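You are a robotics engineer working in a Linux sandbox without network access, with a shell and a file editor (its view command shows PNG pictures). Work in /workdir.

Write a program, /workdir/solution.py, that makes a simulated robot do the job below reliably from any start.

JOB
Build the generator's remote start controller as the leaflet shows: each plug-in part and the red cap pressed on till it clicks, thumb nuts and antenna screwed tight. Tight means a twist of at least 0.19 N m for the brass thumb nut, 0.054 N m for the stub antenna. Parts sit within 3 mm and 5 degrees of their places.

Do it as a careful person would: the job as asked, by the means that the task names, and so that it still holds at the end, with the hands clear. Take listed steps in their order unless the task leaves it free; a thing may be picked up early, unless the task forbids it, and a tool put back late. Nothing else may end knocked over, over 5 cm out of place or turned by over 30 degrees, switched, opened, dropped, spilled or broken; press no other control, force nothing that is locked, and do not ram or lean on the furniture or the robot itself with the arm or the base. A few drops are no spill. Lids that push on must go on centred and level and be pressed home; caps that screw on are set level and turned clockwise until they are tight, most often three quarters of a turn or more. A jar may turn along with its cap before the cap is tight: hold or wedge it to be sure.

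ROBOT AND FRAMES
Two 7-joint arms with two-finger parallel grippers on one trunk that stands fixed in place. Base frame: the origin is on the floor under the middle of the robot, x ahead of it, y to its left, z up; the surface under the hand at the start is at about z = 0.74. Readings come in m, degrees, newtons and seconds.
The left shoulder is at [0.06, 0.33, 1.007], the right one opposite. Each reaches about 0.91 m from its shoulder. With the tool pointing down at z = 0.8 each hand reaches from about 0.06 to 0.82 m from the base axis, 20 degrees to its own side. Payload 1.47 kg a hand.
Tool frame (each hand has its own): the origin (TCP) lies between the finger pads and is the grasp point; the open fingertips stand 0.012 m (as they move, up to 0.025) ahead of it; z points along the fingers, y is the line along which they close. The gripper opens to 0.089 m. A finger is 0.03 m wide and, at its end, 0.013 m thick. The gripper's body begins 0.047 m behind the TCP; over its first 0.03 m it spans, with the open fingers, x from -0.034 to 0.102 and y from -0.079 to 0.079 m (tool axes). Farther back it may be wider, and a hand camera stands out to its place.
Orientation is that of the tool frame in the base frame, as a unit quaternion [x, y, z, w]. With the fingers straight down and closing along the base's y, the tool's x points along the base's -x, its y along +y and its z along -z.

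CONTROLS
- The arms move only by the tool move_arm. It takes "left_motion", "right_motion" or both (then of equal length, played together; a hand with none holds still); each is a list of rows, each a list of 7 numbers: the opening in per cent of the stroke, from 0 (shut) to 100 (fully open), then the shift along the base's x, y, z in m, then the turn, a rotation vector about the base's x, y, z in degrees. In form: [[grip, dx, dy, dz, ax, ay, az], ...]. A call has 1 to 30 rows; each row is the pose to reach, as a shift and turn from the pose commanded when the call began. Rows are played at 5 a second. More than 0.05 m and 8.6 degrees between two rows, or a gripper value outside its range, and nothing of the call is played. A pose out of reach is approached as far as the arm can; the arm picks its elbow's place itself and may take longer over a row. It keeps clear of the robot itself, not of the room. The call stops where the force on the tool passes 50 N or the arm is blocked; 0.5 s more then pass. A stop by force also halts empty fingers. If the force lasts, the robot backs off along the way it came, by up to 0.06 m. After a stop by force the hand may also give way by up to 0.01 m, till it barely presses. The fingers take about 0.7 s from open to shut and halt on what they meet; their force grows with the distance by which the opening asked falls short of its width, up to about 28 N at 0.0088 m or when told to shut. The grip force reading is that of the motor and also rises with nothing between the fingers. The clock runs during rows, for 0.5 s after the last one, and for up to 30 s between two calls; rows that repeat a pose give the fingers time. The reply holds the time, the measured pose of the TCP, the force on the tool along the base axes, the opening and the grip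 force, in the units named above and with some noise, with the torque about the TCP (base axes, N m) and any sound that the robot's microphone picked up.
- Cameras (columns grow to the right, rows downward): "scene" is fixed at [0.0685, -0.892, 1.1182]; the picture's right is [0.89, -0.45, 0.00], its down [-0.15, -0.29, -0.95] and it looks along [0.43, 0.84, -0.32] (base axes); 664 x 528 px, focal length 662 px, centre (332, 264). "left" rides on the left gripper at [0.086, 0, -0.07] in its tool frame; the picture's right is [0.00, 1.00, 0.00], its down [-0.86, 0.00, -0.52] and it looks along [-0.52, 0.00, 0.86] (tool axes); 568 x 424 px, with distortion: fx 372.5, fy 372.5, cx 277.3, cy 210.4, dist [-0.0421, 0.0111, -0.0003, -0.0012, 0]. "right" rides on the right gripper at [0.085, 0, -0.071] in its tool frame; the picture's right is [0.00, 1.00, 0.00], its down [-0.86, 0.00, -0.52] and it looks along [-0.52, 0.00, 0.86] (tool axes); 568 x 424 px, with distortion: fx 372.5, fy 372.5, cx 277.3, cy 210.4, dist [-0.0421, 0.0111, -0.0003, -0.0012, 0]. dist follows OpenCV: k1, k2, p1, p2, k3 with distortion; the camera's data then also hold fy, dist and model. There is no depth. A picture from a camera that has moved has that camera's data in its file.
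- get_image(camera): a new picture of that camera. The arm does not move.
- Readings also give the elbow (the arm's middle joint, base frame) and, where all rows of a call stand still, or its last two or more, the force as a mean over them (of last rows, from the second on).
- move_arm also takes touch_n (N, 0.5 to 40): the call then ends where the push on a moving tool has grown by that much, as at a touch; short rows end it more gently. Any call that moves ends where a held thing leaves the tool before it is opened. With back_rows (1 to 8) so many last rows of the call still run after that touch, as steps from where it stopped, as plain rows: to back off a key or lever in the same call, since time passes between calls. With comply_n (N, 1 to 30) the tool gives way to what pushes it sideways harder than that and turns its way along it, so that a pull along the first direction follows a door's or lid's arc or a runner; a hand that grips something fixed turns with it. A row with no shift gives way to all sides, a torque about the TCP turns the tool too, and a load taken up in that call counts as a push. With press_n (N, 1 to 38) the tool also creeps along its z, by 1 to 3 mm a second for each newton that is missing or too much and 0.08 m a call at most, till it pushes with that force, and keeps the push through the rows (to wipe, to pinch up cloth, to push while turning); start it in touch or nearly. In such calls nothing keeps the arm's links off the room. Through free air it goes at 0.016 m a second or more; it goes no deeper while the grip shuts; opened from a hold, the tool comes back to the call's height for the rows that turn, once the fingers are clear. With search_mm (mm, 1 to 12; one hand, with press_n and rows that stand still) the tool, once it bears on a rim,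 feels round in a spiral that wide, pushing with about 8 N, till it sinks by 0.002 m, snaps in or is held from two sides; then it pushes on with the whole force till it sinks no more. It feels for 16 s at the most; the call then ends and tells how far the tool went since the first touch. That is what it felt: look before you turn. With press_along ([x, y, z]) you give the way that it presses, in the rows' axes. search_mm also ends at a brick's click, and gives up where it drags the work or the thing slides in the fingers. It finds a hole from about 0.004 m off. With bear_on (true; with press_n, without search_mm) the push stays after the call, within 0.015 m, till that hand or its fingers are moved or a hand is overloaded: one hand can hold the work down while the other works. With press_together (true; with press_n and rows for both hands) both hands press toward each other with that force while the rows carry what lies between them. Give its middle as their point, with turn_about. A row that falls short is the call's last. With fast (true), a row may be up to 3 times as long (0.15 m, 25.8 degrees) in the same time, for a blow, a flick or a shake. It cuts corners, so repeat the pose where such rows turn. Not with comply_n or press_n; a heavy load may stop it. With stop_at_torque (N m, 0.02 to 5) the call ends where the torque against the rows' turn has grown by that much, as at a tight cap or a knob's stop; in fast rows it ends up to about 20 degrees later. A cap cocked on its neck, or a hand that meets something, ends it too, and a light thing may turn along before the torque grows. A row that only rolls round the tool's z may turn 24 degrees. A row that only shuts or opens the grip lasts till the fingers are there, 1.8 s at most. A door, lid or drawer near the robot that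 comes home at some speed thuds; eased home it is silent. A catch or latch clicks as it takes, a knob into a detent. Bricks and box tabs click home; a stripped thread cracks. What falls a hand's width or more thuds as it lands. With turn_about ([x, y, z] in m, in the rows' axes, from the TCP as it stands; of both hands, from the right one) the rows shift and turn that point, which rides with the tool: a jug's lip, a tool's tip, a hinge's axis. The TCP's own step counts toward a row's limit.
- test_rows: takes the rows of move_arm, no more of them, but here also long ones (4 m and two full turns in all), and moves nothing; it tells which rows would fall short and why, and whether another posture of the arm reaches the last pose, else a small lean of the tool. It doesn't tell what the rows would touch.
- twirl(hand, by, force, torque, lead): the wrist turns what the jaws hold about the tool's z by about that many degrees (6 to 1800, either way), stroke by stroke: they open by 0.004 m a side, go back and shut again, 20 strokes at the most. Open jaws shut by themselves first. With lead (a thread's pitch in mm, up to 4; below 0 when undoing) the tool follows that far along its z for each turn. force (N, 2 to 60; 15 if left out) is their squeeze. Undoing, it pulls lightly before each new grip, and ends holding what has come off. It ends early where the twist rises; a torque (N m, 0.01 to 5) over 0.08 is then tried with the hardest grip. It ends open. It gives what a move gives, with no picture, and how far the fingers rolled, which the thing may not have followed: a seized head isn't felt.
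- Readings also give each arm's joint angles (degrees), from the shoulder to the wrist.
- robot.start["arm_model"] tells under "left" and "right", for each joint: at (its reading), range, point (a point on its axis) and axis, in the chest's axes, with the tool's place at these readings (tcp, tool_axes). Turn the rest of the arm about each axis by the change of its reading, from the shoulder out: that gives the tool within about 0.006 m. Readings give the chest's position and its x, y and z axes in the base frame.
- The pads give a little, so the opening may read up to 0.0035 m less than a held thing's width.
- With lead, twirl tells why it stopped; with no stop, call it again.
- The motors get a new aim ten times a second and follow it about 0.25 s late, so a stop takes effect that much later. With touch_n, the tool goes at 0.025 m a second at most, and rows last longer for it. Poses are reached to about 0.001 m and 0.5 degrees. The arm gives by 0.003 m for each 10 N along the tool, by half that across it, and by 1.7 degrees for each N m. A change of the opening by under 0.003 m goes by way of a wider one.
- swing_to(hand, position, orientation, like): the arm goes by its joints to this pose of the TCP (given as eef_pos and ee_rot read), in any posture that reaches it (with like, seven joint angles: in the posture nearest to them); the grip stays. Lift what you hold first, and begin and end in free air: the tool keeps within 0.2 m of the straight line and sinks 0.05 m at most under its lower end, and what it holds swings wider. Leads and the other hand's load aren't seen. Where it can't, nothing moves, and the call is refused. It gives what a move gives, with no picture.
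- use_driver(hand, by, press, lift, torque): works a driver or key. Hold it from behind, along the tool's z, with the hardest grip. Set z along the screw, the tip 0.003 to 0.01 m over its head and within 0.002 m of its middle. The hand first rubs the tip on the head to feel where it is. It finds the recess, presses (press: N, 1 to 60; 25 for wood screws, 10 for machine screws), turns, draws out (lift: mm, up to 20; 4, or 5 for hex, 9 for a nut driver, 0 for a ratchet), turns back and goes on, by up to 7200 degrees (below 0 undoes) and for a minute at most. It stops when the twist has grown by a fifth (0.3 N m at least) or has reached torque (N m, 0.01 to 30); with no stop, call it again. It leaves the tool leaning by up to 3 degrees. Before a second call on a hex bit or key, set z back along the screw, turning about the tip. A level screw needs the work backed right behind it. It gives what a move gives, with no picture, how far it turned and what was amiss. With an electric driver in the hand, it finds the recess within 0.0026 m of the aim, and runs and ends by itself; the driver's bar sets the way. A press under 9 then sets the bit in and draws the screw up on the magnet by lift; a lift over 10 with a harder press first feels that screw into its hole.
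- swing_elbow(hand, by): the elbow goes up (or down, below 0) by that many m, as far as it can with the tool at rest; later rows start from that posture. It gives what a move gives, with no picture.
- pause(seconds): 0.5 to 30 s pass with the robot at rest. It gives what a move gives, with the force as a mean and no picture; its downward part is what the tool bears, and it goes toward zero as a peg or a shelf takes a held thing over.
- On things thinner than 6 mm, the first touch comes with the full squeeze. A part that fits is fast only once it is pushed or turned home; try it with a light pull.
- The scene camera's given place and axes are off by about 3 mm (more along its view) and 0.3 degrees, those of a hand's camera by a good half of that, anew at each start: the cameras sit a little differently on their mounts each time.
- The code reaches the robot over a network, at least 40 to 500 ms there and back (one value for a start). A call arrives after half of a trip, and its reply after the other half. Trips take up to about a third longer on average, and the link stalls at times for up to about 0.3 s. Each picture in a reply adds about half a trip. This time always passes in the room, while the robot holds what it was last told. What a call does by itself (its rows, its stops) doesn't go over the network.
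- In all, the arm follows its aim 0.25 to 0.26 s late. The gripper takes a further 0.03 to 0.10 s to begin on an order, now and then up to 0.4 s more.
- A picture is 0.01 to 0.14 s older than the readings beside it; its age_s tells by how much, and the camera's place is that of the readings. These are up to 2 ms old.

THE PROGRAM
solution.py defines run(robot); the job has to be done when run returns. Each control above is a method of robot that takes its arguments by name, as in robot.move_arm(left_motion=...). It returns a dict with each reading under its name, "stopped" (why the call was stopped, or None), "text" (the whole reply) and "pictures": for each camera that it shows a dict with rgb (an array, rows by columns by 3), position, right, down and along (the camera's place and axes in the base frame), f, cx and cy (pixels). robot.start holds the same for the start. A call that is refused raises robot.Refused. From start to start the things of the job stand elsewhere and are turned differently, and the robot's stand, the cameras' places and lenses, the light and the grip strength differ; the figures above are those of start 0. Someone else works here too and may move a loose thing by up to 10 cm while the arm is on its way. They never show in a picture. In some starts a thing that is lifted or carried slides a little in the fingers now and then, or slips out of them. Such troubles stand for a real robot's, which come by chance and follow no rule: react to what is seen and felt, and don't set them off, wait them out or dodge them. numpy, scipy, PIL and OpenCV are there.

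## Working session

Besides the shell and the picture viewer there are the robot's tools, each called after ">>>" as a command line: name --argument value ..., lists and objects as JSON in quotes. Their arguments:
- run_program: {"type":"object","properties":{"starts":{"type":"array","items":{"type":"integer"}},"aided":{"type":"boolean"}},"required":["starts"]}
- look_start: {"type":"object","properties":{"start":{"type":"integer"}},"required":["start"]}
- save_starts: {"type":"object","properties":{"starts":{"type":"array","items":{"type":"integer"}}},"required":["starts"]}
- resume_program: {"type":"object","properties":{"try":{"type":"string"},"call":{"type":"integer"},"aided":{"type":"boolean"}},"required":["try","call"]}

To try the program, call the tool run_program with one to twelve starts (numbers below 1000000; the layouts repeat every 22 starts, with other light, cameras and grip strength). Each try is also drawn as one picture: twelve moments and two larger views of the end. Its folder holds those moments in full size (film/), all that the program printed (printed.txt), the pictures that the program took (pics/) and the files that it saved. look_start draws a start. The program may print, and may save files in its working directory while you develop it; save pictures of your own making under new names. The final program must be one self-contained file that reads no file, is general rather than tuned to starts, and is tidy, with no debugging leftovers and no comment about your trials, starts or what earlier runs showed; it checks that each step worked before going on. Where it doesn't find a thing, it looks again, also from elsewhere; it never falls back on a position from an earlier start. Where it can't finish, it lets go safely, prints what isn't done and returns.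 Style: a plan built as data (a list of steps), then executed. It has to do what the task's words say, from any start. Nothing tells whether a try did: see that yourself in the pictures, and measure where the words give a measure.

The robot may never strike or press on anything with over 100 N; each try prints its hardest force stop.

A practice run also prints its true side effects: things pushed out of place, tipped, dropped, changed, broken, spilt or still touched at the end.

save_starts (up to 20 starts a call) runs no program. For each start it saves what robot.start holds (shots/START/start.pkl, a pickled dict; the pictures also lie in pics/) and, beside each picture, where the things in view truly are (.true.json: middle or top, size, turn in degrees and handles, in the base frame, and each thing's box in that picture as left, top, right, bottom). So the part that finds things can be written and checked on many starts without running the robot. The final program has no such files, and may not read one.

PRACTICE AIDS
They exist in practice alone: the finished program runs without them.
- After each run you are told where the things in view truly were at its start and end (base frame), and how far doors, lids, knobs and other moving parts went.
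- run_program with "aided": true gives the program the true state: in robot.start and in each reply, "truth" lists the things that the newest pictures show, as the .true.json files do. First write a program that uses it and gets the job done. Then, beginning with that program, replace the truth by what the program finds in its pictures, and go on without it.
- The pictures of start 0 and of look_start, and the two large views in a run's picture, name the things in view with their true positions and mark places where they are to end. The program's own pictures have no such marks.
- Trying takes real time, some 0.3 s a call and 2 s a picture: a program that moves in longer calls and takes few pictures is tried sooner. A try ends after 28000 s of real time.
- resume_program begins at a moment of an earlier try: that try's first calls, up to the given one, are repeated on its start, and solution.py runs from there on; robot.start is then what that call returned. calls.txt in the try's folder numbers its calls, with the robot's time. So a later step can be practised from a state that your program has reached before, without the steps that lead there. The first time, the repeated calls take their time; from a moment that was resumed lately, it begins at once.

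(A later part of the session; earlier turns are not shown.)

```bash
cd /workdir; ls; wc -l src/*.py; cat mk.sh; cat src/a_geom.py src/b_shape.py
```

```text
__pycache__
ba.py
cal.pkl
colours.pkl
crops.py
dev.py
dims0.pkl
dims1.pkl
fake.py
fix.pkl
fix2.pkl
fix3.pkl
mk.sh
mont.py
old
parts.pkl
pics
runs
shots
solution.py
src
start0
states
t1.py
t2.py
t3.py
t4.py
t5.py
t6.py
t7.py
t8.py
t_kin.py
v
x_cal.py
x_common.py
x_dev.py
x_geo.py
x_geo2.py
x_survey.py
x_survey2.py
x_t1.py
x_t2.py
x_t3.py
x_t4.py
   105 src/a_geom.py
   181 src/b_shape.py
   153 src/c_models.py
   181 src/d_view.py
    65 src/e_kinds.py
    75 src/f_terrain.py
    65 src/g_kin.py
   124 src/h_arm.py
   291 src/i_search.py
   193 src/j_grips.py
    97 src/k_station.py
   167 src/l_eyes.py
   121 src/m_hands.py
   208 src/n_job.py
  2026 total
#!/bin/bash
cd /workdir
( echo "import os; os.environ['OMP_NUM_THREADS']=os.environ['OPENBLAS_NUM_THREADS']='1'"; cat src/[a-y]_*.py x_dev.py "$@" ) > solution.py
python3 -m py_compile solution.py && wc -l solution.py
import collections
import functools
import itertools
import math
import re
from types import SimpleNamespace

import cv2
import numpy as np
from scipy import ndimage
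from scipy.spatial import ConvexHull
from scipy.spatial.transform import Rotation

MM = 1e-3
X, Y, Z = np.eye(3)


# ---------------------------------------------------------------- poses

def unit(v):
    v = np.asarray(v, float)
    return v / np.maximum(np.linalg.norm(v, axis=-1, keepdims=True), 1e-12)


def rot(axis, degrees):
    return Rotation.from_rotvec(unit(axis) * math.radians(degrees)).as_matrix()


def pose(R=None, p=(0, 0, 0)):
    T = np.eye(4)
    if R is not None:
        T[:3, :3] = R
    T[:3, 3] = p
    return T


def shift(x=0.0, y=0.0, z=0.0):
    return pose(p=(x, y, z))


def turn(axis, degrees):
    return pose(rot(axis, degrees))


def inv(T):
    return np.linalg.inv(T)


def apply(T, points):
    """Points (n x 3, or one) under a pose or under a stack of poses."""
    points = np.asarray(points)
    if points.ndim == 1:
        return T[..., :3, :3] @ points + T[..., :3, 3]
    return points @ np.swapaxes(T[..., :3, :3], -1, -2) + T[..., None, :3, 3]


def rotvec(R):
    return Rotation.from_matrix(R).as_rotvec()


def angle_between(A, B):
    """Degrees between the orientations of two poses."""
    cosine = (np.einsum('...ij,...ij->...', A[..., :3, :3], B[..., :3, :3]) - 1) / 2
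    return np.degrees(np.arccos(np.clip(cosine, -1, 1)))


def distance(A, B):
    return np.linalg.norm(A[..., :3, 3] - B[..., :3, 3], axis=-1)


def tilt_of(T):
    """Degrees by which a pose's z leans from the vertical."""
    return np.degrees(np.arccos(np.clip(T[..., 2, 2], -1, 1)))


def yaw_of(T):
    return math.degrees(math.atan2(T[1, 0], T[0, 0]))


def nudge(T, step):
    """A pose shifted by step[:3] and turned about its own origin by step[3:] (outer axes)."""
    step = np.asarray(step, float)
    out = np.array(np.broadcast_to(T, step.shape[:-1] + (4, 4)))
    spin = Rotation.from_rotvec(step[..., 3:].reshape(-1, 3)).as_matrix()
    out[..., :3, :3] = spin.reshape(step.shape[:-1] + (3, 3)) @ out[..., :3, :3]
    out[..., :3, 3] += step[..., :3]
    return out


def step_between(A, B):
    return np.r_[B[:3, 3] - A[:3, 3], rotvec(B[:3, :3] @ A[:3, :3].T)]


def align(a, b):
    """The smallest rotation that takes direction a to direction b."""
    a, b = unit(a), unit(b)
    axis = np.cross(a, b)
    if np.linalg.norm(axis) < 1e-8:
        axis = np.cross(a, X if abs(a[0]) < 0.9 else Y)
    return rot(axis, math.degrees(math.acos(np.clip(a @ b, -1, 1))))


def heading(degrees):
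    return np.array([math.cos(math.radians(degrees)), math.sin(math.radians(degrees)), 0.0])


# ---------------------------------------------------------------- shapes (given in mm)

def sphere_points(count):
    k = np.arange(count)
    z = 1 - (2 * k + 1) / count
    return np.c_[np.sqrt(1 - z * z)[:, None] * np.c_[np.cos(2.4 * k), np.sin(2.4 * k)], z]


SIGHTS = sphere_points(300)


class Solid:
    """A convex solid between two level polygons. Flat ones are marks on a surface."""

    def __init__(self, lower, upper, material, smooth=False):
        n = len(lower)
        self.material = material
        self.corners = v = np.vstack([lower, upper]) * MM
        ring = np.arange(n)
        after, before = np.roll(ring, -1), np.roll(ring, 1)
        sides = unit(np.cross(v[after] - v[ring], v[ring + n] - v[ring]))
        self.normals = np.vstack([sides, -Z, Z])
        self.offsets = np.r_[np.sum(sides * v[:n], 1), -v[0, 2], v[n, 2]]
        self.faces = [[i, j, j + n, i + n] for i, j in zip(ring, after)] + [list(ring), list(ring + n)]
        # each edge: its two corners, its two faces, and whether it shows only as an outline
        self.edges = np.vstack([np.c_[ring, after, ring, 0 * ring + n, 0 * ring],
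                                np.c_[ring + n, after + n, ring, 0 * ring + n + 1, 0 * ring],
                                np.c_[ring, ring + n, before, ring, 0 * ring + smooth]])
        self.flat = np.ptp(v, axis=0).min() < 0.15 * MM

    def face_points(self, face, pitch):
        """Points spread over a face, and the area that each stands for."""
        v = self.corners[self.faces[face]]
        area = np.linalg.norm(np.cross(v, np.roll(v, -1, 0)).sum(0)) / 2
        k = np.arange(max(1, round(area / pitch ** 2)))[:, None]
        s, t = (k + 0.5) / len(k), (0.5 + 0.618034 * k) % 1
        if len(v) == 4:
            s, t = (s, t) if np.linalg.norm(v[1] - v[0]) > np.linalg.norm(v[3] - v[0]) else (t, s)
            points = (v[0] * (1 - s) + v[1] * s) * (1 - t) + (v[3] * (1 - s) + v[2] * s) * t
        else:
            radius = np.linalg.norm(v[0] - v.mean(0)) * np.sqrt(s) * (len(k) > 1)
            points = v.mean(0) + radius * (np.cos(2 * np.pi * t) * X + np.sin(2 * np.pi * t) * Y)
        return points, area / len(points)


def box(material, width, depth, z0, z1, x=0.0, y=0.0, top=None):
    corners = np.array([(-1, -1), (1, -1), (1, 1), (-1, 1)]) / 2
    width1, depth1, x1, y1 = top or (width, depth, x, y)
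    return Solid(np.c_[corners * (width, depth) + (x, y), [z0] * 4],
                 np.c_[corners * (width1, depth1) + (x1, y1), [z1] * 4], material)


def disc(material, diameter, z0, z1, x=0.0, y=0.0, top=None):
    a = np.linspace(0, 2 * np.pi, 24 if diameter > 12 else 12, endpoint=False)
    ring = np.c_[np.cos(a), np.sin(a)] / 2
    return Solid(np.c_[ring * diameter + (x, y), 0 * a + z0], np.c_[ring * (top or diameter) + (x, y), 0 * a + z1],
                 material, smooth=True)


def patch(material, width, depth, z, x=0.0, y=0.0):
    return box(material, width, depth, z, z + 0.05, x, y)


def spot(material, diameter, z, x=0.0, y=0.0):
    return disc(material, diameter, z, z + 0.05, x, y)


class Hull:
    """The planes of several placed convex solids, to tell what they hide or contain."""

    def __init__(self, placed):
        self.placed = placed
        if placed:
            normals = [s.normals @ T[:3, :3].T for s, T in placed]
            self.offsets = np.concatenate([s.offsets + n @ T[:3, 3] for n, (s, T) in zip(normals, placed)]).astype(np.float32)
            self.normals = np.vstack(normals).astype(np.float32)
            self.first = np.cumsum([0] + [len(n) for n in normals[:-1]])

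    def heights(self, points):
        return self.normals @ points.T.astype(np.float32) - self.offsets[:, None]

    def depth(self, points):
        """How deep each point lies inside (below 0: outside)."""
        if not self.placed:
            return np.full(len(points), -1.0)
        return -np.maximum.reduceat(self.heights(points), self.first).min(0)

    def hides(self, points, eye, margin=-0.1 * MM):
        """Whether the solids, grown by the margin, lie between the eye and each point."""
        if not self.placed or not len(points):
            return np.zeros(len(points), bool)
        here = self.heights(points) - np.float32(margin)
        slope = self.heights(eye[None]) - np.float32(margin) - here
        t = -here / np.where(np.abs(slope) < 1e-9, np.float32(1e-9), slope)
        enters = np.maximum.reduceat(np.where(slope < 0, t, 0), self.first)
        leaves = np.minimum.reduceat(np.where(slope >= 0, t, 1), self.first)
        return (np.maximum(enters, 0) < np.minimum(leaves, 1)).any(0)


class Shape:
    """A thing made of solids, with points along its edges and on its faces, `pitch` mm apart."""

    def __init__(self, solids, pitch):
        self.solids, self.pitch = solids, pitch * MM
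        self.bulk = [s for s in solids if not s.flat]
        self.opaque = [s for s in self.bulk if s.material != 'clear']
        self.hull = Hull([(s, np.eye(4)) for s in self.opaque])
        self.corners = np.vstack([s.corners for s in self.bulk])
        self.low, self.high = self.corners.min(0), self.corners.max(0)
        self.middle = (self.low + self.high) / 2
        self.radius = np.linalg.norm(self.corners - self.middle, axis=1).max()

    def shown_faces(self, solid):
        if solid.material == 'clear':
            return []
        if not solid.flat:
            return range(len(solid.faces))
        broad = np.abs(solid.normals[:, np.argmin(np.ptp(solid.corners, axis=0))]) > 0.9
        return np.flatnonzero(broad & (self.hull.depth(solid.corners.mean(0) + 0.3 * MM * solid.normals) < 0))

    def edges(self):
        rows = []
        for solid in self.solids:
            shown = self.shown_faces(solid)
            for i, j, f, g, outline in solid.edges:
                a, b = solid.corners[i], solid.corners[j]
                length = np.linalg.norm(b - a)
                if length > 0.5 * MM and (f in shown or g in shown):
                    f, g = (f, g) if f in shown else (g, f)
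                    lighter = (solid.normals[g] * (solid.material in ('hole', 'slot'))
                               - (solid.normals[f] + solid.normals[g]) * (solid.material == 'paper'))
                    n = max(1, round(2 * length / self.pitch))
                    facing = solid.normals[f if solid.flat else g]
                    row = np.r_[(b - a) / n, solid.normals[f], facing, lighter, outline]
                    rows += [np.r_[a + (b - a) * (k + 0.5) / n, row] for k in range(n)]
        rows = np.array(rows)
        rows = rows[self.hull.depth(rows[:, :3]) < 0.1 * MM]
        points, spans, one_side, other_side, lighter_side = np.split(rows[:, :15], 5, axis=1)
        return SimpleNamespace(points=points, spans=spans, one_side=one_side, other_side=other_side,
                               lighter_side=lighter_side, outline_only=rows[:, 15] > 0)

    def skin(self):
        marks = Hull([(s, np.eye(4)) for s in self.solids if s.flat])
        points, areas, materials = [], [], []
        for solid in self.solids:
            for face in self.shown_faces(solid):
                spread, area = solid.face_points(face, self.pitch)
                outside = spread + 0.03 * MM * solid.normals[face]
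                spread = spread[(self.hull.depth(outside) < 0) & (marks.depth(outside) < 0)]
                points.append(spread)
                areas.append(np.tile(area * solid.normals[face], (len(spread), 1)))
                materials += [solid.material] * len(spread)
        return SimpleNamespace(points=np.vstack(points), areas=np.vstack(areas), materials=np.array(materials))

    def looks(self):
        """A few hundred of the skin's points, and the area (mm2) that each shows along each of the SIGHTS."""
        skin, large = self.skin, self.radius > 0.06
        count = 900 if large else 450
        size = np.linalg.norm(skin.areas, axis=1) * (unit(skin.areas)[:, 2] > -0.5 if large else 1)
        picks, counts = np.unique(np.searchsorted(np.cumsum(size), np.linspace(0, size.sum(), count + 2)[1:-1]), return_counts=True)
        points, areas = skin.points[picks], unit(skin.areas[picks]) * counts[:, None] * size.sum() / count / MM ** 2
        shown = [np.maximum(areas @ sight, 0) * ~self.hull.hides(points, 100 * sight) for sight in SIGHTS]
        return SimpleNamespace(points=points.astype(np.float32), areas=np.array(shown, np.float32),
                               materials=np.array([MATERIAL_INDEX[m] for m in skin.materials[picks]]))

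    def outside(self):
        """Points all over the shape, to check for collisions."""
        return np.vstack([self.corners, self.edges.points[::2], self.skin.points])

    def edges_seen(self, eye):
        """The edge points that show from a place given in the shape's own frame."""
        edges = self.edges
        sight = unit(eye - edges.points)
        a, b = np.sum(sight * edges.one_side, 1), np.sum(sight * edges.other_side, 1)
        seen = np.flatnonzero(np.where(edges.outline_only, a * b < 0, np.maximum(a, b) > 0.05))
        return seen[~self.hull.hides(edges.points[seen], eye)]
```

```bash
cd /workdir; cat src/c_models.py src/e_kinds.py
```

```text
# ---------------------------------------------------------------- the things of the job
# Each has x to the right and y away from the robot when it is in its place. A part's
# origin is the middle of the face that it rests on there.

SIDES = (-1, 1)
CORNERS = list(itertools.product(SIDES, SIDES))
PLATE_TOP, POST_TOP, SOCKET_TOP, BOARD_TOP, COVER_TOP, EAR_TOP, TRAY_TOP = 18, 28, 16.2, 2.2, 70, 3.5, 20
BOARD_STUD, EAR_STUD = 87, 148
RELAY_X, RELAY_Y, FRONT_Y = (-66, -22, 22, 66), 46, -48
FUSE_X = {'yellow': -58, 'green': -33, 'red': 33, 'blue': 58}
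BLOCK_X, BLOCK_POLES = {'green': -66, 'orange': -24}, {'green': 4, 'orange': 3}
MODULE_X = {'blue': 21, 'red': 66}
CAP_STEM, ANTENNA_STUD = (-75, -45), (80, 50)
TRAY_SLOTS = (-78, -26, 26, 78)


def base_shape():
    solids = [box('wood', 349, 199.4, 0, 12), box('grey', 230.3, 170.3, 12, PLATE_TOP), patch('yellow', 100.4, 12, 12, 0, -93.6),
              disc('metal', 4.8, POST_TOP, 35.4, -93, 62)]
    for a in SIDES:
        solids += [box('grey', 47.2, 31.2, 12, PLATE_TOP, a * 138.3), disc('metal', 4.8, PLATE_TOP, 35.2, a * EAR_STUD),
                   disc('grey', 12, PLATE_TOP, POST_TOP, a * BOARD_STUD), disc('metal', 5, POST_TOP, 43.1, a * BOARD_STUD),
                   patch('hole', 1.8, 147.8, PLATE_TOP + 0.3, a * 110.45), patch('hole', 207.6, 1.8, PLATE_TOP + 0.3, 0, a * 80.45)]
    for a, b in CORNERS:
        solids += [disc('grey', 12, PLATE_TOP, POST_TOP, a * 93, b * 62), spot('metal', 5.8, PLATE_TOP, a * 40, b * 55)]
    return Shape(solids, 9)


def board_shape():
    top = SOCKET_TOP
    solids = [box('pcb', 199.8, 139.3, 0, BOARD_TOP), box('metal', 24, 26, BOARD_TOP, 30)]
    solids += [spot('any', 8, BOARD_TOP, x, y) for x, y in ((-BOARD_STUD, 0), (BOARD_STUD, 0), (-93, 62))]
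    for x in RELAY_X:
        solids += [box('cream', 27.5, 29.8, BOARD_TOP, top, x, RELAY_Y)]
        solids += [patch('hole', 5.6, 2.2, top, x + a * 5.6, RELAY_Y + b * 7) for a, b in CORNERS]
    for colour, x in FUSE_X.items():
        solids += [box('black', 13.2, 31, BOARD_TOP, top, x)]
        for b in SIDES:
            solids += [box(colour, 13.2, 1.7, BOARD_TOP, top, x, b * 16.35), patch('hole', 2.3, 9, top, x, b * 8)]
    for colour, x in BLOCK_X.items():
        width = 7.6 * BLOCK_POLES[colour]
        solids += [box(colour, width + 7.7, 17.8, BOARD_TOP, top, x, FRONT_Y), patch('hole', width - 3, 9.2, top, x, FRONT_Y)]
    for x in MODULE_X.values():
        solids += [box('black', 39.7, 27.7, BOARD_TOP, top, x, FRONT_Y),
                   patch('hole', 25.7, 2.9, top, x, FRONT_Y + 8), patch('hole', 15.6, 2.9, top, x, FRONT_Y - 8)]
    return Shape(solids, 6)


def cover_shape():
    top = COVER_TOP
    solids = [box('clear', 228, 168, 0, top), box('grey', 68.3, 16.1, top, 89.3),
              disc('yellow', 42, top, 74.9, *CAP_STEM), disc('black', 7.7, 74.9, 84.4, *CAP_STEM),
              disc('brass', 13, top, 72.8, *ANTENNA_STUD), disc('brass', 5, 72.8, 81.1, *ANTENNA_STUD)]
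    for a in SIDES:
        solids += [box('grey', 228, 2, 0, 6, 0, a * 83), box('grey', 2, 164, 0, 6, a * 113),
                   box('grey', 47.8, 30, 0, EAR_TOP, a * 137.9), spot('hole', 8, EAR_TOP, a * EAR_STUD)]
    return Shape(solids, 6)


def tray_shape():
    solids = [box('wood', 220, 220, 2, TRAY_TOP)]
    for x in TRAY_SLOTS:
        solids += [patch('slot', 17.3, 16.9, TRAY_TOP, x, 75), patch('slot', 2.7, 25.8, TRAY_TOP, x)]
    for x, width, depth in ((-80, 28.1, 9.3), (-28, 20.3, 9.3), (23, 25.6, 19.1), (80, 25.6, 19.1)):
        solids += [patch('slot', width, depth, TRAY_TOP, x, -75)]
    return Shape(solids, 10)


def peg_board_shape():
    pegs = [(x, -30) for x in (-84, -28, 28, 84)] + [(-50, 30), (50, 30)]
    return Shape([box('wood', 220, 120, 1, 18)] + [disc('wood', 4.5, 18, 26, *p) for p in pegs], 10)


def leaflet_shape():
    return Shape([box('paper', 424, 210, 0, 264, 0, 105, top=(424, 4, 0, 160))], 24)


def relay_shape():
    return Shape([box('black', 21.6, 27.6, 2.8, 31.7), box('cream', 22.3, 28.3, 0, 2.8), patch('black', 19, 25, -0.05),
                  patch('metal', 16, 14, 31.7)] + [box('metal', 5, 1, -8, 0, a * 5.6, b * 7) for a, b in CORNERS], 4)


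def fuse_shape(colour):
    return Shape([box(colour, 7, 28.4, 0, 18.4), box(colour, 9.1, 29.2, 18.4, 21.5)]
                 + [box('metal', 0.9, 8.2, -11.2, 0, 0, b * 8) for b in SIDES], 3.5)


def block_shape(colour):
    poles = BLOCK_POLES[colour]
    solids = [box(colour, 7.6 * poles - 0.2, 14.9, 0, 17.2), box(colour, 7.6 * poles - 4.2, 7.6, -7.6, 0)]
    for x in 7.6 * (np.arange(poles) - (poles - 1) / 2):
        solids += [spot('metal', 5, 17.2, x, 2), box('black', 4.7, 0.05, 4.4, 11.3, x, -7.475)]
    return Shape(solids, 3.5)


def module_shape(colour):
    on_top = {'blue': [box('metal', 18, 17.7, 9.4, 13.2, -6)],
              'red': [box('black', 12, 16, 9.4, 13.1, -8), disc('cream', 9.9, 9.4, 13.2, 9)]}
    return Shape([box('black', 31, 22.6, 0, 7.8), box(colour, 36, 26, 7.8, 9.4), box('metal', 24, 1.4, -7.2, 0, 0, 8),
                  box('metal', 14, 1.4, -7.2, 0, 0, -8)] + on_top[colour], 3.5)


def nut_shape():
    return Shape([disc('brass', 14, 0, 3.8), disc('brass', 24.4, 3.8, 13.6), spot('hole', 6.4, 13.6), spot('hole', 6.4, -0.05)], 3.5)


def cap_shape():
    return Shape([disc('red', 20, 0, 12), disc('red', 37.8, 12, 19), disc('red', 37.8, 19, 24, top=18), spot('hole', 8, -0.05)], 4.5)


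def antenna_shape():
    return Shape([disc('black', 14, 0, 22), disc('black', 14, 22, 27.5, top=9.7), disc('black', 9.7, 27.5, 85, top=8.2)], 4)


def fingertip(gap):
    """How far the fingertips stand ahead of the TCP at an opening."""
    return (math.sqrt(55 ** 2 - (gap / MM / 2 - 8.9) ** 2) - 30) * MM


@functools.cache
def fingers_shape(gap_mm):
    tip, solids = fingertip(gap_mm * MM) / MM, []
    for b in SIDES:
        y = gap_mm / 2
        solids += [box('black', 31, 7, tip - 38, tip, 0, b * (y + 3.5)), box('black', 15, 6, tip - 38, tip - 3, 0, b * (y + 10))]
    return Shape(solids, 4)


def knuckles(gap_mm):
    tip, y = fingertip(gap_mm * MM) / MM, gap_mm / 2
    return [box('black', 30, 32, tip - 70, tip - 33, 0, b * (y + 16), top=(30, 15, 0, b * (y + 7.5))) for b in SIDES]


@functools.cache
def palm_shape(gap_mm):
    """The gripper behind its fingers, with the camera and the wrist."""
    solids = [box('grey', 76, 96, -155, -44, top=(52, 104, 4, 0)), disc('grey', 78, -270, -155), box('black', 16, 176, -86, -40),
              box('black', 26, 38, -120, -80, -44), box('black', 38, 28, -97, -64, 93), box('black', 40, 12, -120, -88, 55)]
    return Shape(solids + knuckles(gap_mm), 11)


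@functools.cache
def palm_outline(gap_mm):
    """Points on the front of the gripper's body, about 10 mm apart."""
    points = palm_shape(10 * math.ceil(gap_mm / 10)).outside
    points = points[points[:, 2] > -0.13]
    return points[np.unique(np.round(points / (14 * MM)), axis=0, return_index=True)[1]]


@functools.cache
def gripper_outline(gap_mm):
    return np.vstack([fingers_shape(gap_mm).outside[::4], palm_shape(10 * math.ceil(gap_mm / 10)).outside[::2]])

# ---------------------------------------------------------------- kinds of things

class Kind:
    """A kind of thing.

    key: the material it is spotted by; folds: in how many turns about z it looks the same; level: the height at
    which a large thing is sought; handle: the solid to hold it by, with the fingers above `floor`."""

    def __init__(self, name, shape, key, folds=1, count=1, level=0, handle=None, floor=-1e3):
        self.name, self.shape, self.key, self.count = name, shape, key, count
        self.level, self.handle, self.floor = level * MM, handle, floor * MM
        self.large, self.round = shape.radius > 0.06, folds > 2
        self.symmetries = np.array([turn(Z, 360 * k / folds) for k in range(folds)])

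    def key_point(self):
        """The middle of what shows of the key material."""
        skin = self.shape.skin
        weights = (skin.materials == self.key) * np.maximum(skin.areas[:, 2], 0)
        return weights @ skin.points / weights.sum() if self.large else self.shape.middle

    def handle_points(self):
        solids = self.shape.bulk if self.handle is None else [self.shape.solids[self.handle]]
        shape = Shape(solids, 4)
        return np.vstack([shape.corners, shape.edges.points[::2], shape.skin.points])

    def weight_point(self):
        return np.average([s.corners.mean(0) for s in self.shape.bulk], 0, [ConvexHull(s.corners).volume for s in self.shape.bulk])

    def footing(self, down):
        """How far inside its points of support it has its weight when it lies with `down` downward."""
        points = (self.shape.corners - self.weight_point) @ align(down, -Z).T
        feet = points[points[:, 2] < points[:, 2].min() + 0.1 * MM, :2]
        return (feet @ np.array([heading(a)[:2] for a in range(0, 360, 5)]).T).max(0).min()

    def rests(self):
        """The orientations in which it stays put on a level surface, the upright one first."""
        downs = ConvexHull(self.shape.corners).equations[:, :3]
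        footings, kept = [self.footing(down) for down in downs], []
        for down, footing in sorted(zip(downs, footings), key=lambda pair: -pair[1]):
            down = np.round(down) if np.abs(down).max() > 0.9997 else down
            down = np.array([np.hypot(*down[:2]), 0, down[2]]) if self.round else down
            if footing > 0.3 * MM and all((self.symmetries[:, :3, :3] @ known @ down).max() < 0.98 for known in kept):
                kept.append(down)
        return np.array([pose(align(down, -Z)) for down in sorted(kept, key=lambda down: down[2])])


BASE = Kind('base', base_shape(), 'grey', level=15)
TRAY = Kind('tray', tray_shape(), 'wood', level=18)
PEG_BOARD = Kind('peg board', peg_board_shape(), 'wood', level=16)
LEAFLET = Kind('leaflet', leaflet_shape(), 'paper')
BOARD = Kind('circuit board', board_shape(), 'pcb', level=9, handle=1, floor=SOCKET_TOP + 1.5)
COVER = Kind('clear cover', cover_shape(), 'yellow', handle=1, floor=COVER_TOP + 2)
FUSES = {c: Kind(f'{c} blade fuse', fuse_shape(c), c, folds=2) for c in FUSE_X}
BLOCKS = {c: Kind(f'{c} terminal block', block_shape(c), c) for c in BLOCK_X}
MODULES = {c: Kind(f'{c} {use} module', module_shape(c), c) for c, use in (('blue', 'wireless'), ('red', 'timer'))}
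RELAY = Kind('cube relay', relay_shape(), 'black', folds=2, count=4)
NUT = Kind('brass thumb nut', nut_shape(), 'brass', folds=24, count=4)
CAP = Kind('red mushroom cap', cap_shape(), 'red', folds=24)
ANTENNA = Kind('stub antenna', antenna_shape(), 'black', folds=24, handle=2, floor=30)
PARTS = [*FUSES.values(), *BLOCKS.values(), *MODULES.values(), RELAY, NUT, CAP, ANTENNA]
```

```bash
cd /workdir; cat src/d_view.py src/f_terrain.py src/g_kin.py
```

```text
# ---------------------------------------------------------------- pictures

class Camera:
    """A hand camera: the correction to its stated place, and its colour cast."""

    def __init__(self):
        self.fix = np.eye(4)
        self.balance = np.ones(3)
        self.materials = self.room = None


class View:
    """A picture, with the gripper that stands in it."""

    def __init__(self, picture, camera, gripper=None):
        self.rgb, self.camera = np.ascontiguousarray(picture['rgb']), camera
        axes = np.array([picture['right'], picture['down'], picture['along']], float).T
        self.stated = pose(Rotation.from_matrix(axes).as_matrix(), picture['position'])
        self.f = np.array([picture['f'], picture.get('fy', picture['f'])], np.float32)
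        self.centre = np.array([picture['cx'], picture['cy']], np.float32)
        self.dist = [float(d) for d in picture.get('dist', [0] * 5)]
        self.size = np.array(self.rgb.shape[1::-1])
        self.gripper = gripper or Hull([])

    @property
    def place(self):
        return self.stated @ self.camera.fix

    @property
    def eye(self):
        return self.place[:3, 3]

    def bins(self):
        return colour_bins(cv2.GaussianBlur(self.rgb.astype(np.float32), (3, 3), 0.6))

    def open(self):
        """The pixels that show the room rather than the gripper."""
        covered = np.zeros(self.rgb.shape[:2], np.uint8)
        for solid, T in self.gripper.placed:
            self.paint(covered, apply(T, solid.corners))
        return np.pad(cv2.dilate(covered, np.ones((13, 13), np.uint8))[1:-1, 1:-1] == 0, 1)

    def paint(self, mask, corners):
        """Fills the outline of a convex solid in a mask."""
        local = apply(inv(self.place), corners)
        if local[:, 2].min() > 0.01:
            cv2.fillConvexPoly(mask, cv2.convexHull(np.round(self.pixels(local)).astype(np.int32)), 1)

    def pixels(self, local):
        """Pixels of points given in the camera's frame."""
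        z = np.maximum(local[..., 2], 1e-3)
        x, y = local[..., 0] / z, local[..., 1] / z
        k1, k2, p1, p2, k3 = self.dist
        r = np.minimum(x * x + y * y, 1.5)
        radial = 1 + r * (k1 + r * (k2 + r * k3)) + 2 * (p1 * y + p2 * x)
        return np.stack([x * radial + p2 * r, y * radial + p1 * r], -1) * self.f + self.centre

    def project(self, points):
        return self.pixels(apply(inv(self.place), points))

    def inside(self, uv, border=3):
        return np.all((uv >= border) & (uv < self.size - border), -1)

    def shows(self, points, others=None, border=3):
        """Whether each point is in the picture and hidden by neither the gripper nor the other things."""
        local = apply(inv(self.place), points)
        keep = self.inside(self.pixels(local), border) & (local[:, 2] > 0.03)
        keep[keep] = ~self.gripper.hides(points[keep], self.eye)
        if others:
            keep[keep] = ~others.hides(points[keep], self.eye, margin=-0.4 * MM)
        return keep


def sample(image, uv, border=0):
    """An image's values at pixels (rows x columns x 2)."""
    return cv2.remap(image, uv.astype(np.float32), None, cv2.INTER_LINEAR, borderValue=border)


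def edge_matches(shape, T, view, reach, others=None):
    """Pairs the shape's visible edge points with the picture's edges within `reach` pixels."""
    place = view.place
    seen = shape.edges_seen(apply(inv(T), view.eye))
    seen = seen[view.shows(apply(T, shape.edges.points[seen]), others, reach + 3)]
    if len(seen) < 3:
        return None
    to_camera = inv(place) @ T
    local = apply(to_camera, shape.edges.points[seen])
    uv = view.pixels(local)
    along = view.pixels(local + shape.edges.spans[seen] @ to_camera[:3, :3].T) - uv
    length = np.linalg.norm(along, axis=1)
    along = unit(along)
    across = along[:, ::-1] * (1, -1)
    lighter = view.pixels(local + MM * shape.edges.lighter_side[seen] @ to_camera[:3, :3].T) - uv
    lighter = np.sign(np.sum(lighter * across, 1))[:, None]
    steps = np.arange(-2 * reach - 2, 2 * reach + 3) / 2
    lines = uv[:, None] + steps[:, None] * across[:, None]
    side = (along * np.minimum(length / 3, 1.5)[:, None])[:, None]
    colours = sum(sample(view.rgb, lines + k * side).astype(np.float32) for k in (-1, 0, 1)) / 3
    change = colours[:, 2:] - colours[:, :-2]
    slope = np.where(lighter == 0, np.linalg.norm(change, axis=2), np.maximum(lighter * change.sum(2), 0) / 1.7)
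    slope = cv2.GaussianBlur(slope, (3, 1), 0.7)
    left, mid, right = slope[:, :-2], slope[:, 1:-1], slope[:, 2:]
    merit = mid ** np.where(lighter == 0, 0.5, 1) * np.exp(-0.5 * (steps[2:-2] / (0.7 * reach)) ** 2)
    merit *= (mid >= left) & (mid > right)
    best = np.arange(len(uv)), merit.argmax(1)
    curve = np.minimum(left[best] - 2 * mid[best] + right[best], -1e-6)
    miss = steps[2:-2][best[1]] + 0.25 * np.clip((left[best] - right[best]) / curve, -1, 1)
    strength = np.where(merit[best] > 0, mid[best] ** 2 / (mid[best] ** 2 + 10.0 ** 2), 0)
    pull = np.c_[across, -np.sum(across * local[:, :2], 1) / local[:, 2]] * (view.f[0] / local[:, 2:])
    weight = strength * np.minimum(length, 4) / (1 + (miss / (0.3 * reach)) ** 2) ** 2
    return SimpleNamespace(points=apply(place, local), local=local, pull=pull, miss=miss, strength=strength,
                           length=length, weight=weight, dark=lighter[:, 0] != 0)


def pose_columns(match, view, origin):
    """How a shift and a turn about `origin` move the matched points across their edges."""
    pull = match.pull @ view.place[:3, :3].T
    return np.hstack([pull, np.cross(match.points - origin, pull)])


FREE = np.array([10 * MM] * 3 + [0.5] * 3)
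NEAR = np.array([1 * MM] * 3 + [0.05] * 3)
LEVEL = np.array([10 * MM, 10 * MM, 0.2 * MM, 1e-6, 1e-6, 0.5])
RESTING = np.array([2 * MM, 2 * MM, 0.2 * MM, 1e-3, 1e-3, 0.1])


def fit_edges(shape, T, views, reaches=(4, 3, 2, 2), others=None, sigma=FREE, anchor=None, axes=np.eye(3)):
    """The pose at which the shape's edges lie on those of the pictures.

    `sigma` (three shifts and three turns, along `axes`) holds it near `anchor`, or else near its first pose."""
    centre = shift(*shape.middle)
    anchor = (T if anchor is None else anchor) @ centre
    frame = np.kron(np.eye(2), axes)
    stiffness = frame @ np.diag(1 / np.asarray(sigma) ** 2) @ frame.T
    for reach in reaches:
        H, g = stiffness, stiffness @ step_between(T @ centre, anchor)
        for view in views:
            match = edge_matches(shape, T, view, reach, others)
            if match:
                J = pose_columns(match, view, apply(T, shape.middle))
                H, g = H + J.T @ (J * match.weight[:, None]), g + J.T @ (match.weight * match.miss)
        T = nudge(T @ centre, np.linalg.solve(H, g)) @ inv(centre)
    return T


def edge_support(shape, T, views, others=None):
    """The length of the shape's edges, in mm, that the pictures confirm, and that they should show."""
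    found = total = 0.0
    for view in views:
        match = edge_matches(shape, T, view, 2, others)
        if match:
            lengths = match.length * match.local[:, 2] / view.f[0] / MM
            found += np.sum(lengths * match.strength * np.exp(-0.5 * (match.miss / 0.8) ** 2))
            total += lengths.sum()
    return found, total


def calibrate(shape, T, views, reaches=(10, 9, 8, 7, 6, 5, 4, 3, 3, 2, 2, 2)):
    """Fits the cameras' corrections together with the pose of a level thing, which it returns."""
    cameras = list(dict.fromkeys(view.camera for view in views))
    first = T
    for reach in reaches:
        stiffness = 1 / np.r_[0.02, 0.02, 1e-6, 1e-6, 1e-6, 0.2, ([0.0015] * 3 + [0.002] * 3) * len(cameras)] ** 2
        H = np.diag(stiffness)
        g = stiffness * np.concatenate([step_between(T, first)] + [step_between(c.fix, np.eye(4)) for c in cameras])
        for view in views:
            match = edge_matches(shape, T, view, reach)
            if match:
                slots = np.r_[0:6, 6 * cameras.index(view.camera) + np.arange(6, 12)]
                J = np.hstack([pose_columns(match, view, T[:3, 3]), -match.pull, -np.cross(match.local, match.pull)])
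                weight = match.weight * np.where(match.dark, 1, 0.05 if reach > 3 else 0.5)
                H[np.ix_(slots, slots)] += J.T @ (J * weight[:, None])
                g[slots] += J.T @ (weight * match.miss)
        steps = np.linalg.solve(H, g).reshape(-1, 6)
        T = nudge(T, steps[0])
        for camera, step in zip(cameras, steps[1:]):
            camera.fix = camera.fix @ nudge(np.eye(4), step)
    return T

# ---------------------------------------------------------------- what stands on the table

class Thing:
    """A thing of some kind at a pose."""

    def __init__(self, kind, T):
        self.kind, self.name, self.shape, self.T = kind, kind.name, kind.shape, T
        self.fitted = False
        self.views = []
        self.raised = None

    @property
    def centre(self):
        return apply(self.T, self.shape.middle)

    def become(self, kind):
        """Turns out to be of another kind, in the same place."""
        self.__init__(kind, self.T @ shift(*(self.shape.middle - kind.shape.middle)))

    def relief(self):
        """The thing's top over the terrain's grid: its first cell and the heights."""
        if self.raised is None or self.raised[0] is not self.T:
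            corners = Terrain.cells(apply(self.T, self.shape.corners))
            first = corners.min(0)
            tops = np.zeros(corners.max(0) - first + 1)
            for solid in self.shape.bulk:
                cells = Terrain.cells(apply(self.T, solid.corners))
                (i0, j0), (i1, j1) = cells.min(0), cells.max(0) + 1
                x, y = Terrain.ORIGIN[0] + MM * np.arange(i0, i1)[:, None], Terrain.ORIGIN[1] + MM * np.arange(j0, j1)
                normals = solid.normals @ self.T[:3, :3].T
                top, bottom = np.inf, -np.inf
                for n, offset in zip(normals, solid.offsets + normals @ self.T[:3, 3]):
                    z = (offset + 0.3 * MM * np.hypot(n[0], n[1]) - n[0] * x - n[1] * y) / (n[2] if abs(n[2]) > 1e-6 else 1e-6)
                    top, bottom = (np.minimum(top, z), bottom) if n[2] >= -1e-6 else (top, np.maximum(bottom, z))
                part = tops[i0 - first[0]:i1 - first[0], j0 - first[1]:j1 - first[1]]
                np.maximum(part, np.where(top >= bottom, top, 0), out=part)
            self.raised = self.T, first, np.round(tops / Terrain.UNIT).astype(np.int16)
        return self.raised[1:]


class Terrain:
    """The height of the table and the things on it, on a 1 mm grid, widened by several radii."""
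    ORIGIN, SIZE, UNIT = np.array([0.0, -0.85]), np.array([1200, 1700]), 0.1 * MM
    RADII = (1, 2, 3, 5, 8, 14, 22)

    def __init__(self, table, things):
        self.table = table
        heights = np.full(self.SIZE, round(table / self.UNIT), np.int16)
        for thing in things:
            (i, j), tops = thing.relief()
            part = heights[i:i + tops.shape[0], j:j + tops.shape[1]]
            np.maximum(part, tops, out=part)
        self.layers = {0: heights}
        for radius in range(1, self.RADII[-1] + 1):
            heights = cv2.dilate(heights, cv2.getStructuringElement(cv2.MORPH_CROSS if radius % 2 else cv2.MORPH_RECT, (3, 3)))
            if radius in self.RADII:
                self.layers[radius] = heights

    @classmethod
    def cells(cls, points):
        return np.clip(((points[..., :2] - cls.ORIGIN) / MM + 0.5).astype(int), 0, cls.SIZE - 1)

    def height(self, points, radius=0):
        cells = self.cells(points)
        return self.layers[radius][cells[..., 0], cells[..., 1]] * self.UNIT

    def room(self, points, steep=1.0, radii=(0, 5, 8, 14, 22)):
        """The clearance of each set of points (sets x points x 3). Room below them counts `steep` times."""
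        cells = self.cells(points) @ (self.SIZE[1], 1)
        room = np.full(points.shape[:-2], -np.inf)
        for radius in radii:
            above = (points[..., 2] - self.layers[radius].ravel()[cells] * self.UNIT).min(-1)
            room = np.maximum(room, np.minimum(radius * MM, steep * above))
        return room
# ---------------------------------------------------------------- arm kinematics

class Kinematics:
    """One arm's forward and inverse kinematics, for many poses at once (joints in degrees)."""

    def __init__(self, model, chest):
        self.zero = np.array(model['at'], float)
        self.limits = np.array(model['range'], float)
        self.points = apply(chest, np.array(model['point'], float))
        self.axes = unit(np.array(model['axis'], float)) @ chest[:3, :3].T
        tool_axes = Rotation.from_matrix(np.array(model['tool_axes'], float).T).as_matrix()
        self.tool = chest @ pose(tool_axes, model['tcp'])
        self.shoulder = self.points[0]
        self.cross = np.array([np.cross(np.eye(3), a) for a in self.axes])

    def forward(self, joints):
        """Tool poses, and the points and directions of the joints' axes."""
        angles = np.radians(joints - self.zero)
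        T = np.tile(np.eye(4), (len(joints), 1, 1))
        points, axes = np.empty((2, len(joints), 7, 3))
        for i, K in enumerate(self.cross):
            points[:, i] = apply(T, self.points[i])
            axes[:, i] = T[:, :3, :3] @ self.axes[i]
            a = angles[:, i, None, None]
            link = np.tile(np.eye(4), (len(joints), 1, 1))
            link[:, :3, :3] += np.sin(a) * K + (1 - np.cos(a)) * (K @ K)
            link[:, :3, 3] = self.points[i] - link[:, :3, :3] @ self.points[i]
            T = T @ link
        return T @ self.tool, points, axes

    def seeds(self, targets):
        """Elbow-up postures that point the arm at the targets."""
        wrist = targets[:, :3, 3] - 0.25 * targets[:, :3, 2] - self.shoulder
        joints = np.tile([0.0, 30, 0, 100, 0, 50, 0], (len(targets), 1))
        joints[:, 0] = np.degrees(np.arctan2(wrist[:, 1], wrist[:, 0])) * np.sign(self.axes[0, 2])
        T, _, axes = self.forward(joints)
        sine = np.einsum('ni,ni->n', np.cross(T[:, :3, 1], targets[:, :3, 1]), axes[:, 6])
        cosine = np.einsum('ni,ni->n', T[:, :3, 1], targets[:, :3, 1])
        joints[:, 6] = np.degrees(np.arctan2(sine, cosine))
        return joints

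    def inverse(self, targets, start=None, rounds=40):
        """Postures for a stack of tool poses, and whether each pose is reached."""
        joints = self.seeds(targets) if start is None else np.array(np.broadcast_to(start, (len(targets), 7)), float)
        low, high = self.limits[:, 0] + 6, self.limits[:, 1] - 6
        low[3] = 36
        weight = np.array([1, 1, 0.5, 1, 1, 1, 1.0])
        for k in range(rounds):
            T, points, axes = self.forward(joints)
            spin = Rotation.from_matrix(targets[:, :3, :3] @ T[:, :3, :3].transpose(0, 2, 1)).as_rotvec()
            error = np.hstack([targets[:, :3, 3] - T[:, :3, 3], 0.25 * spin])
            J = np.concatenate([np.cross(axes, T[:, None, :3, 3] - points), 0.25 * axes], 2).transpose(0, 2, 1) * weight
            pull = np.zeros_like(joints)
            if start is None and k < rounds - 10:
                pull[:, 2] = 0.5 * np.radians(35 - joints[:, 2])
            error_left = error - np.einsum('nij,nj->ni', J, pull)
            gram = J @ J.transpose(0, 2, 1) + 2e-4 * np.eye(6)
            step = (pull + np.einsum('nji,nj->ni', J, np.linalg.solve(gram, error_left[..., None])[..., 0])) * weight
            step *= np.minimum(1, 0.4 / np.maximum(np.abs(step).max(1, keepdims=True), 1e-9))
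            joints += np.degrees(step)
            joints[:, :6] = np.clip(joints[:, :6], low[:6], high[:6])
        if start is None:
            joints[:, 6] = (joints[:, 6] + 180) % 360 - 180
        return joints, (np.linalg.norm(error, axis=1) < 1e-3) & (np.abs(joints[:, 6]) < high[6])
```

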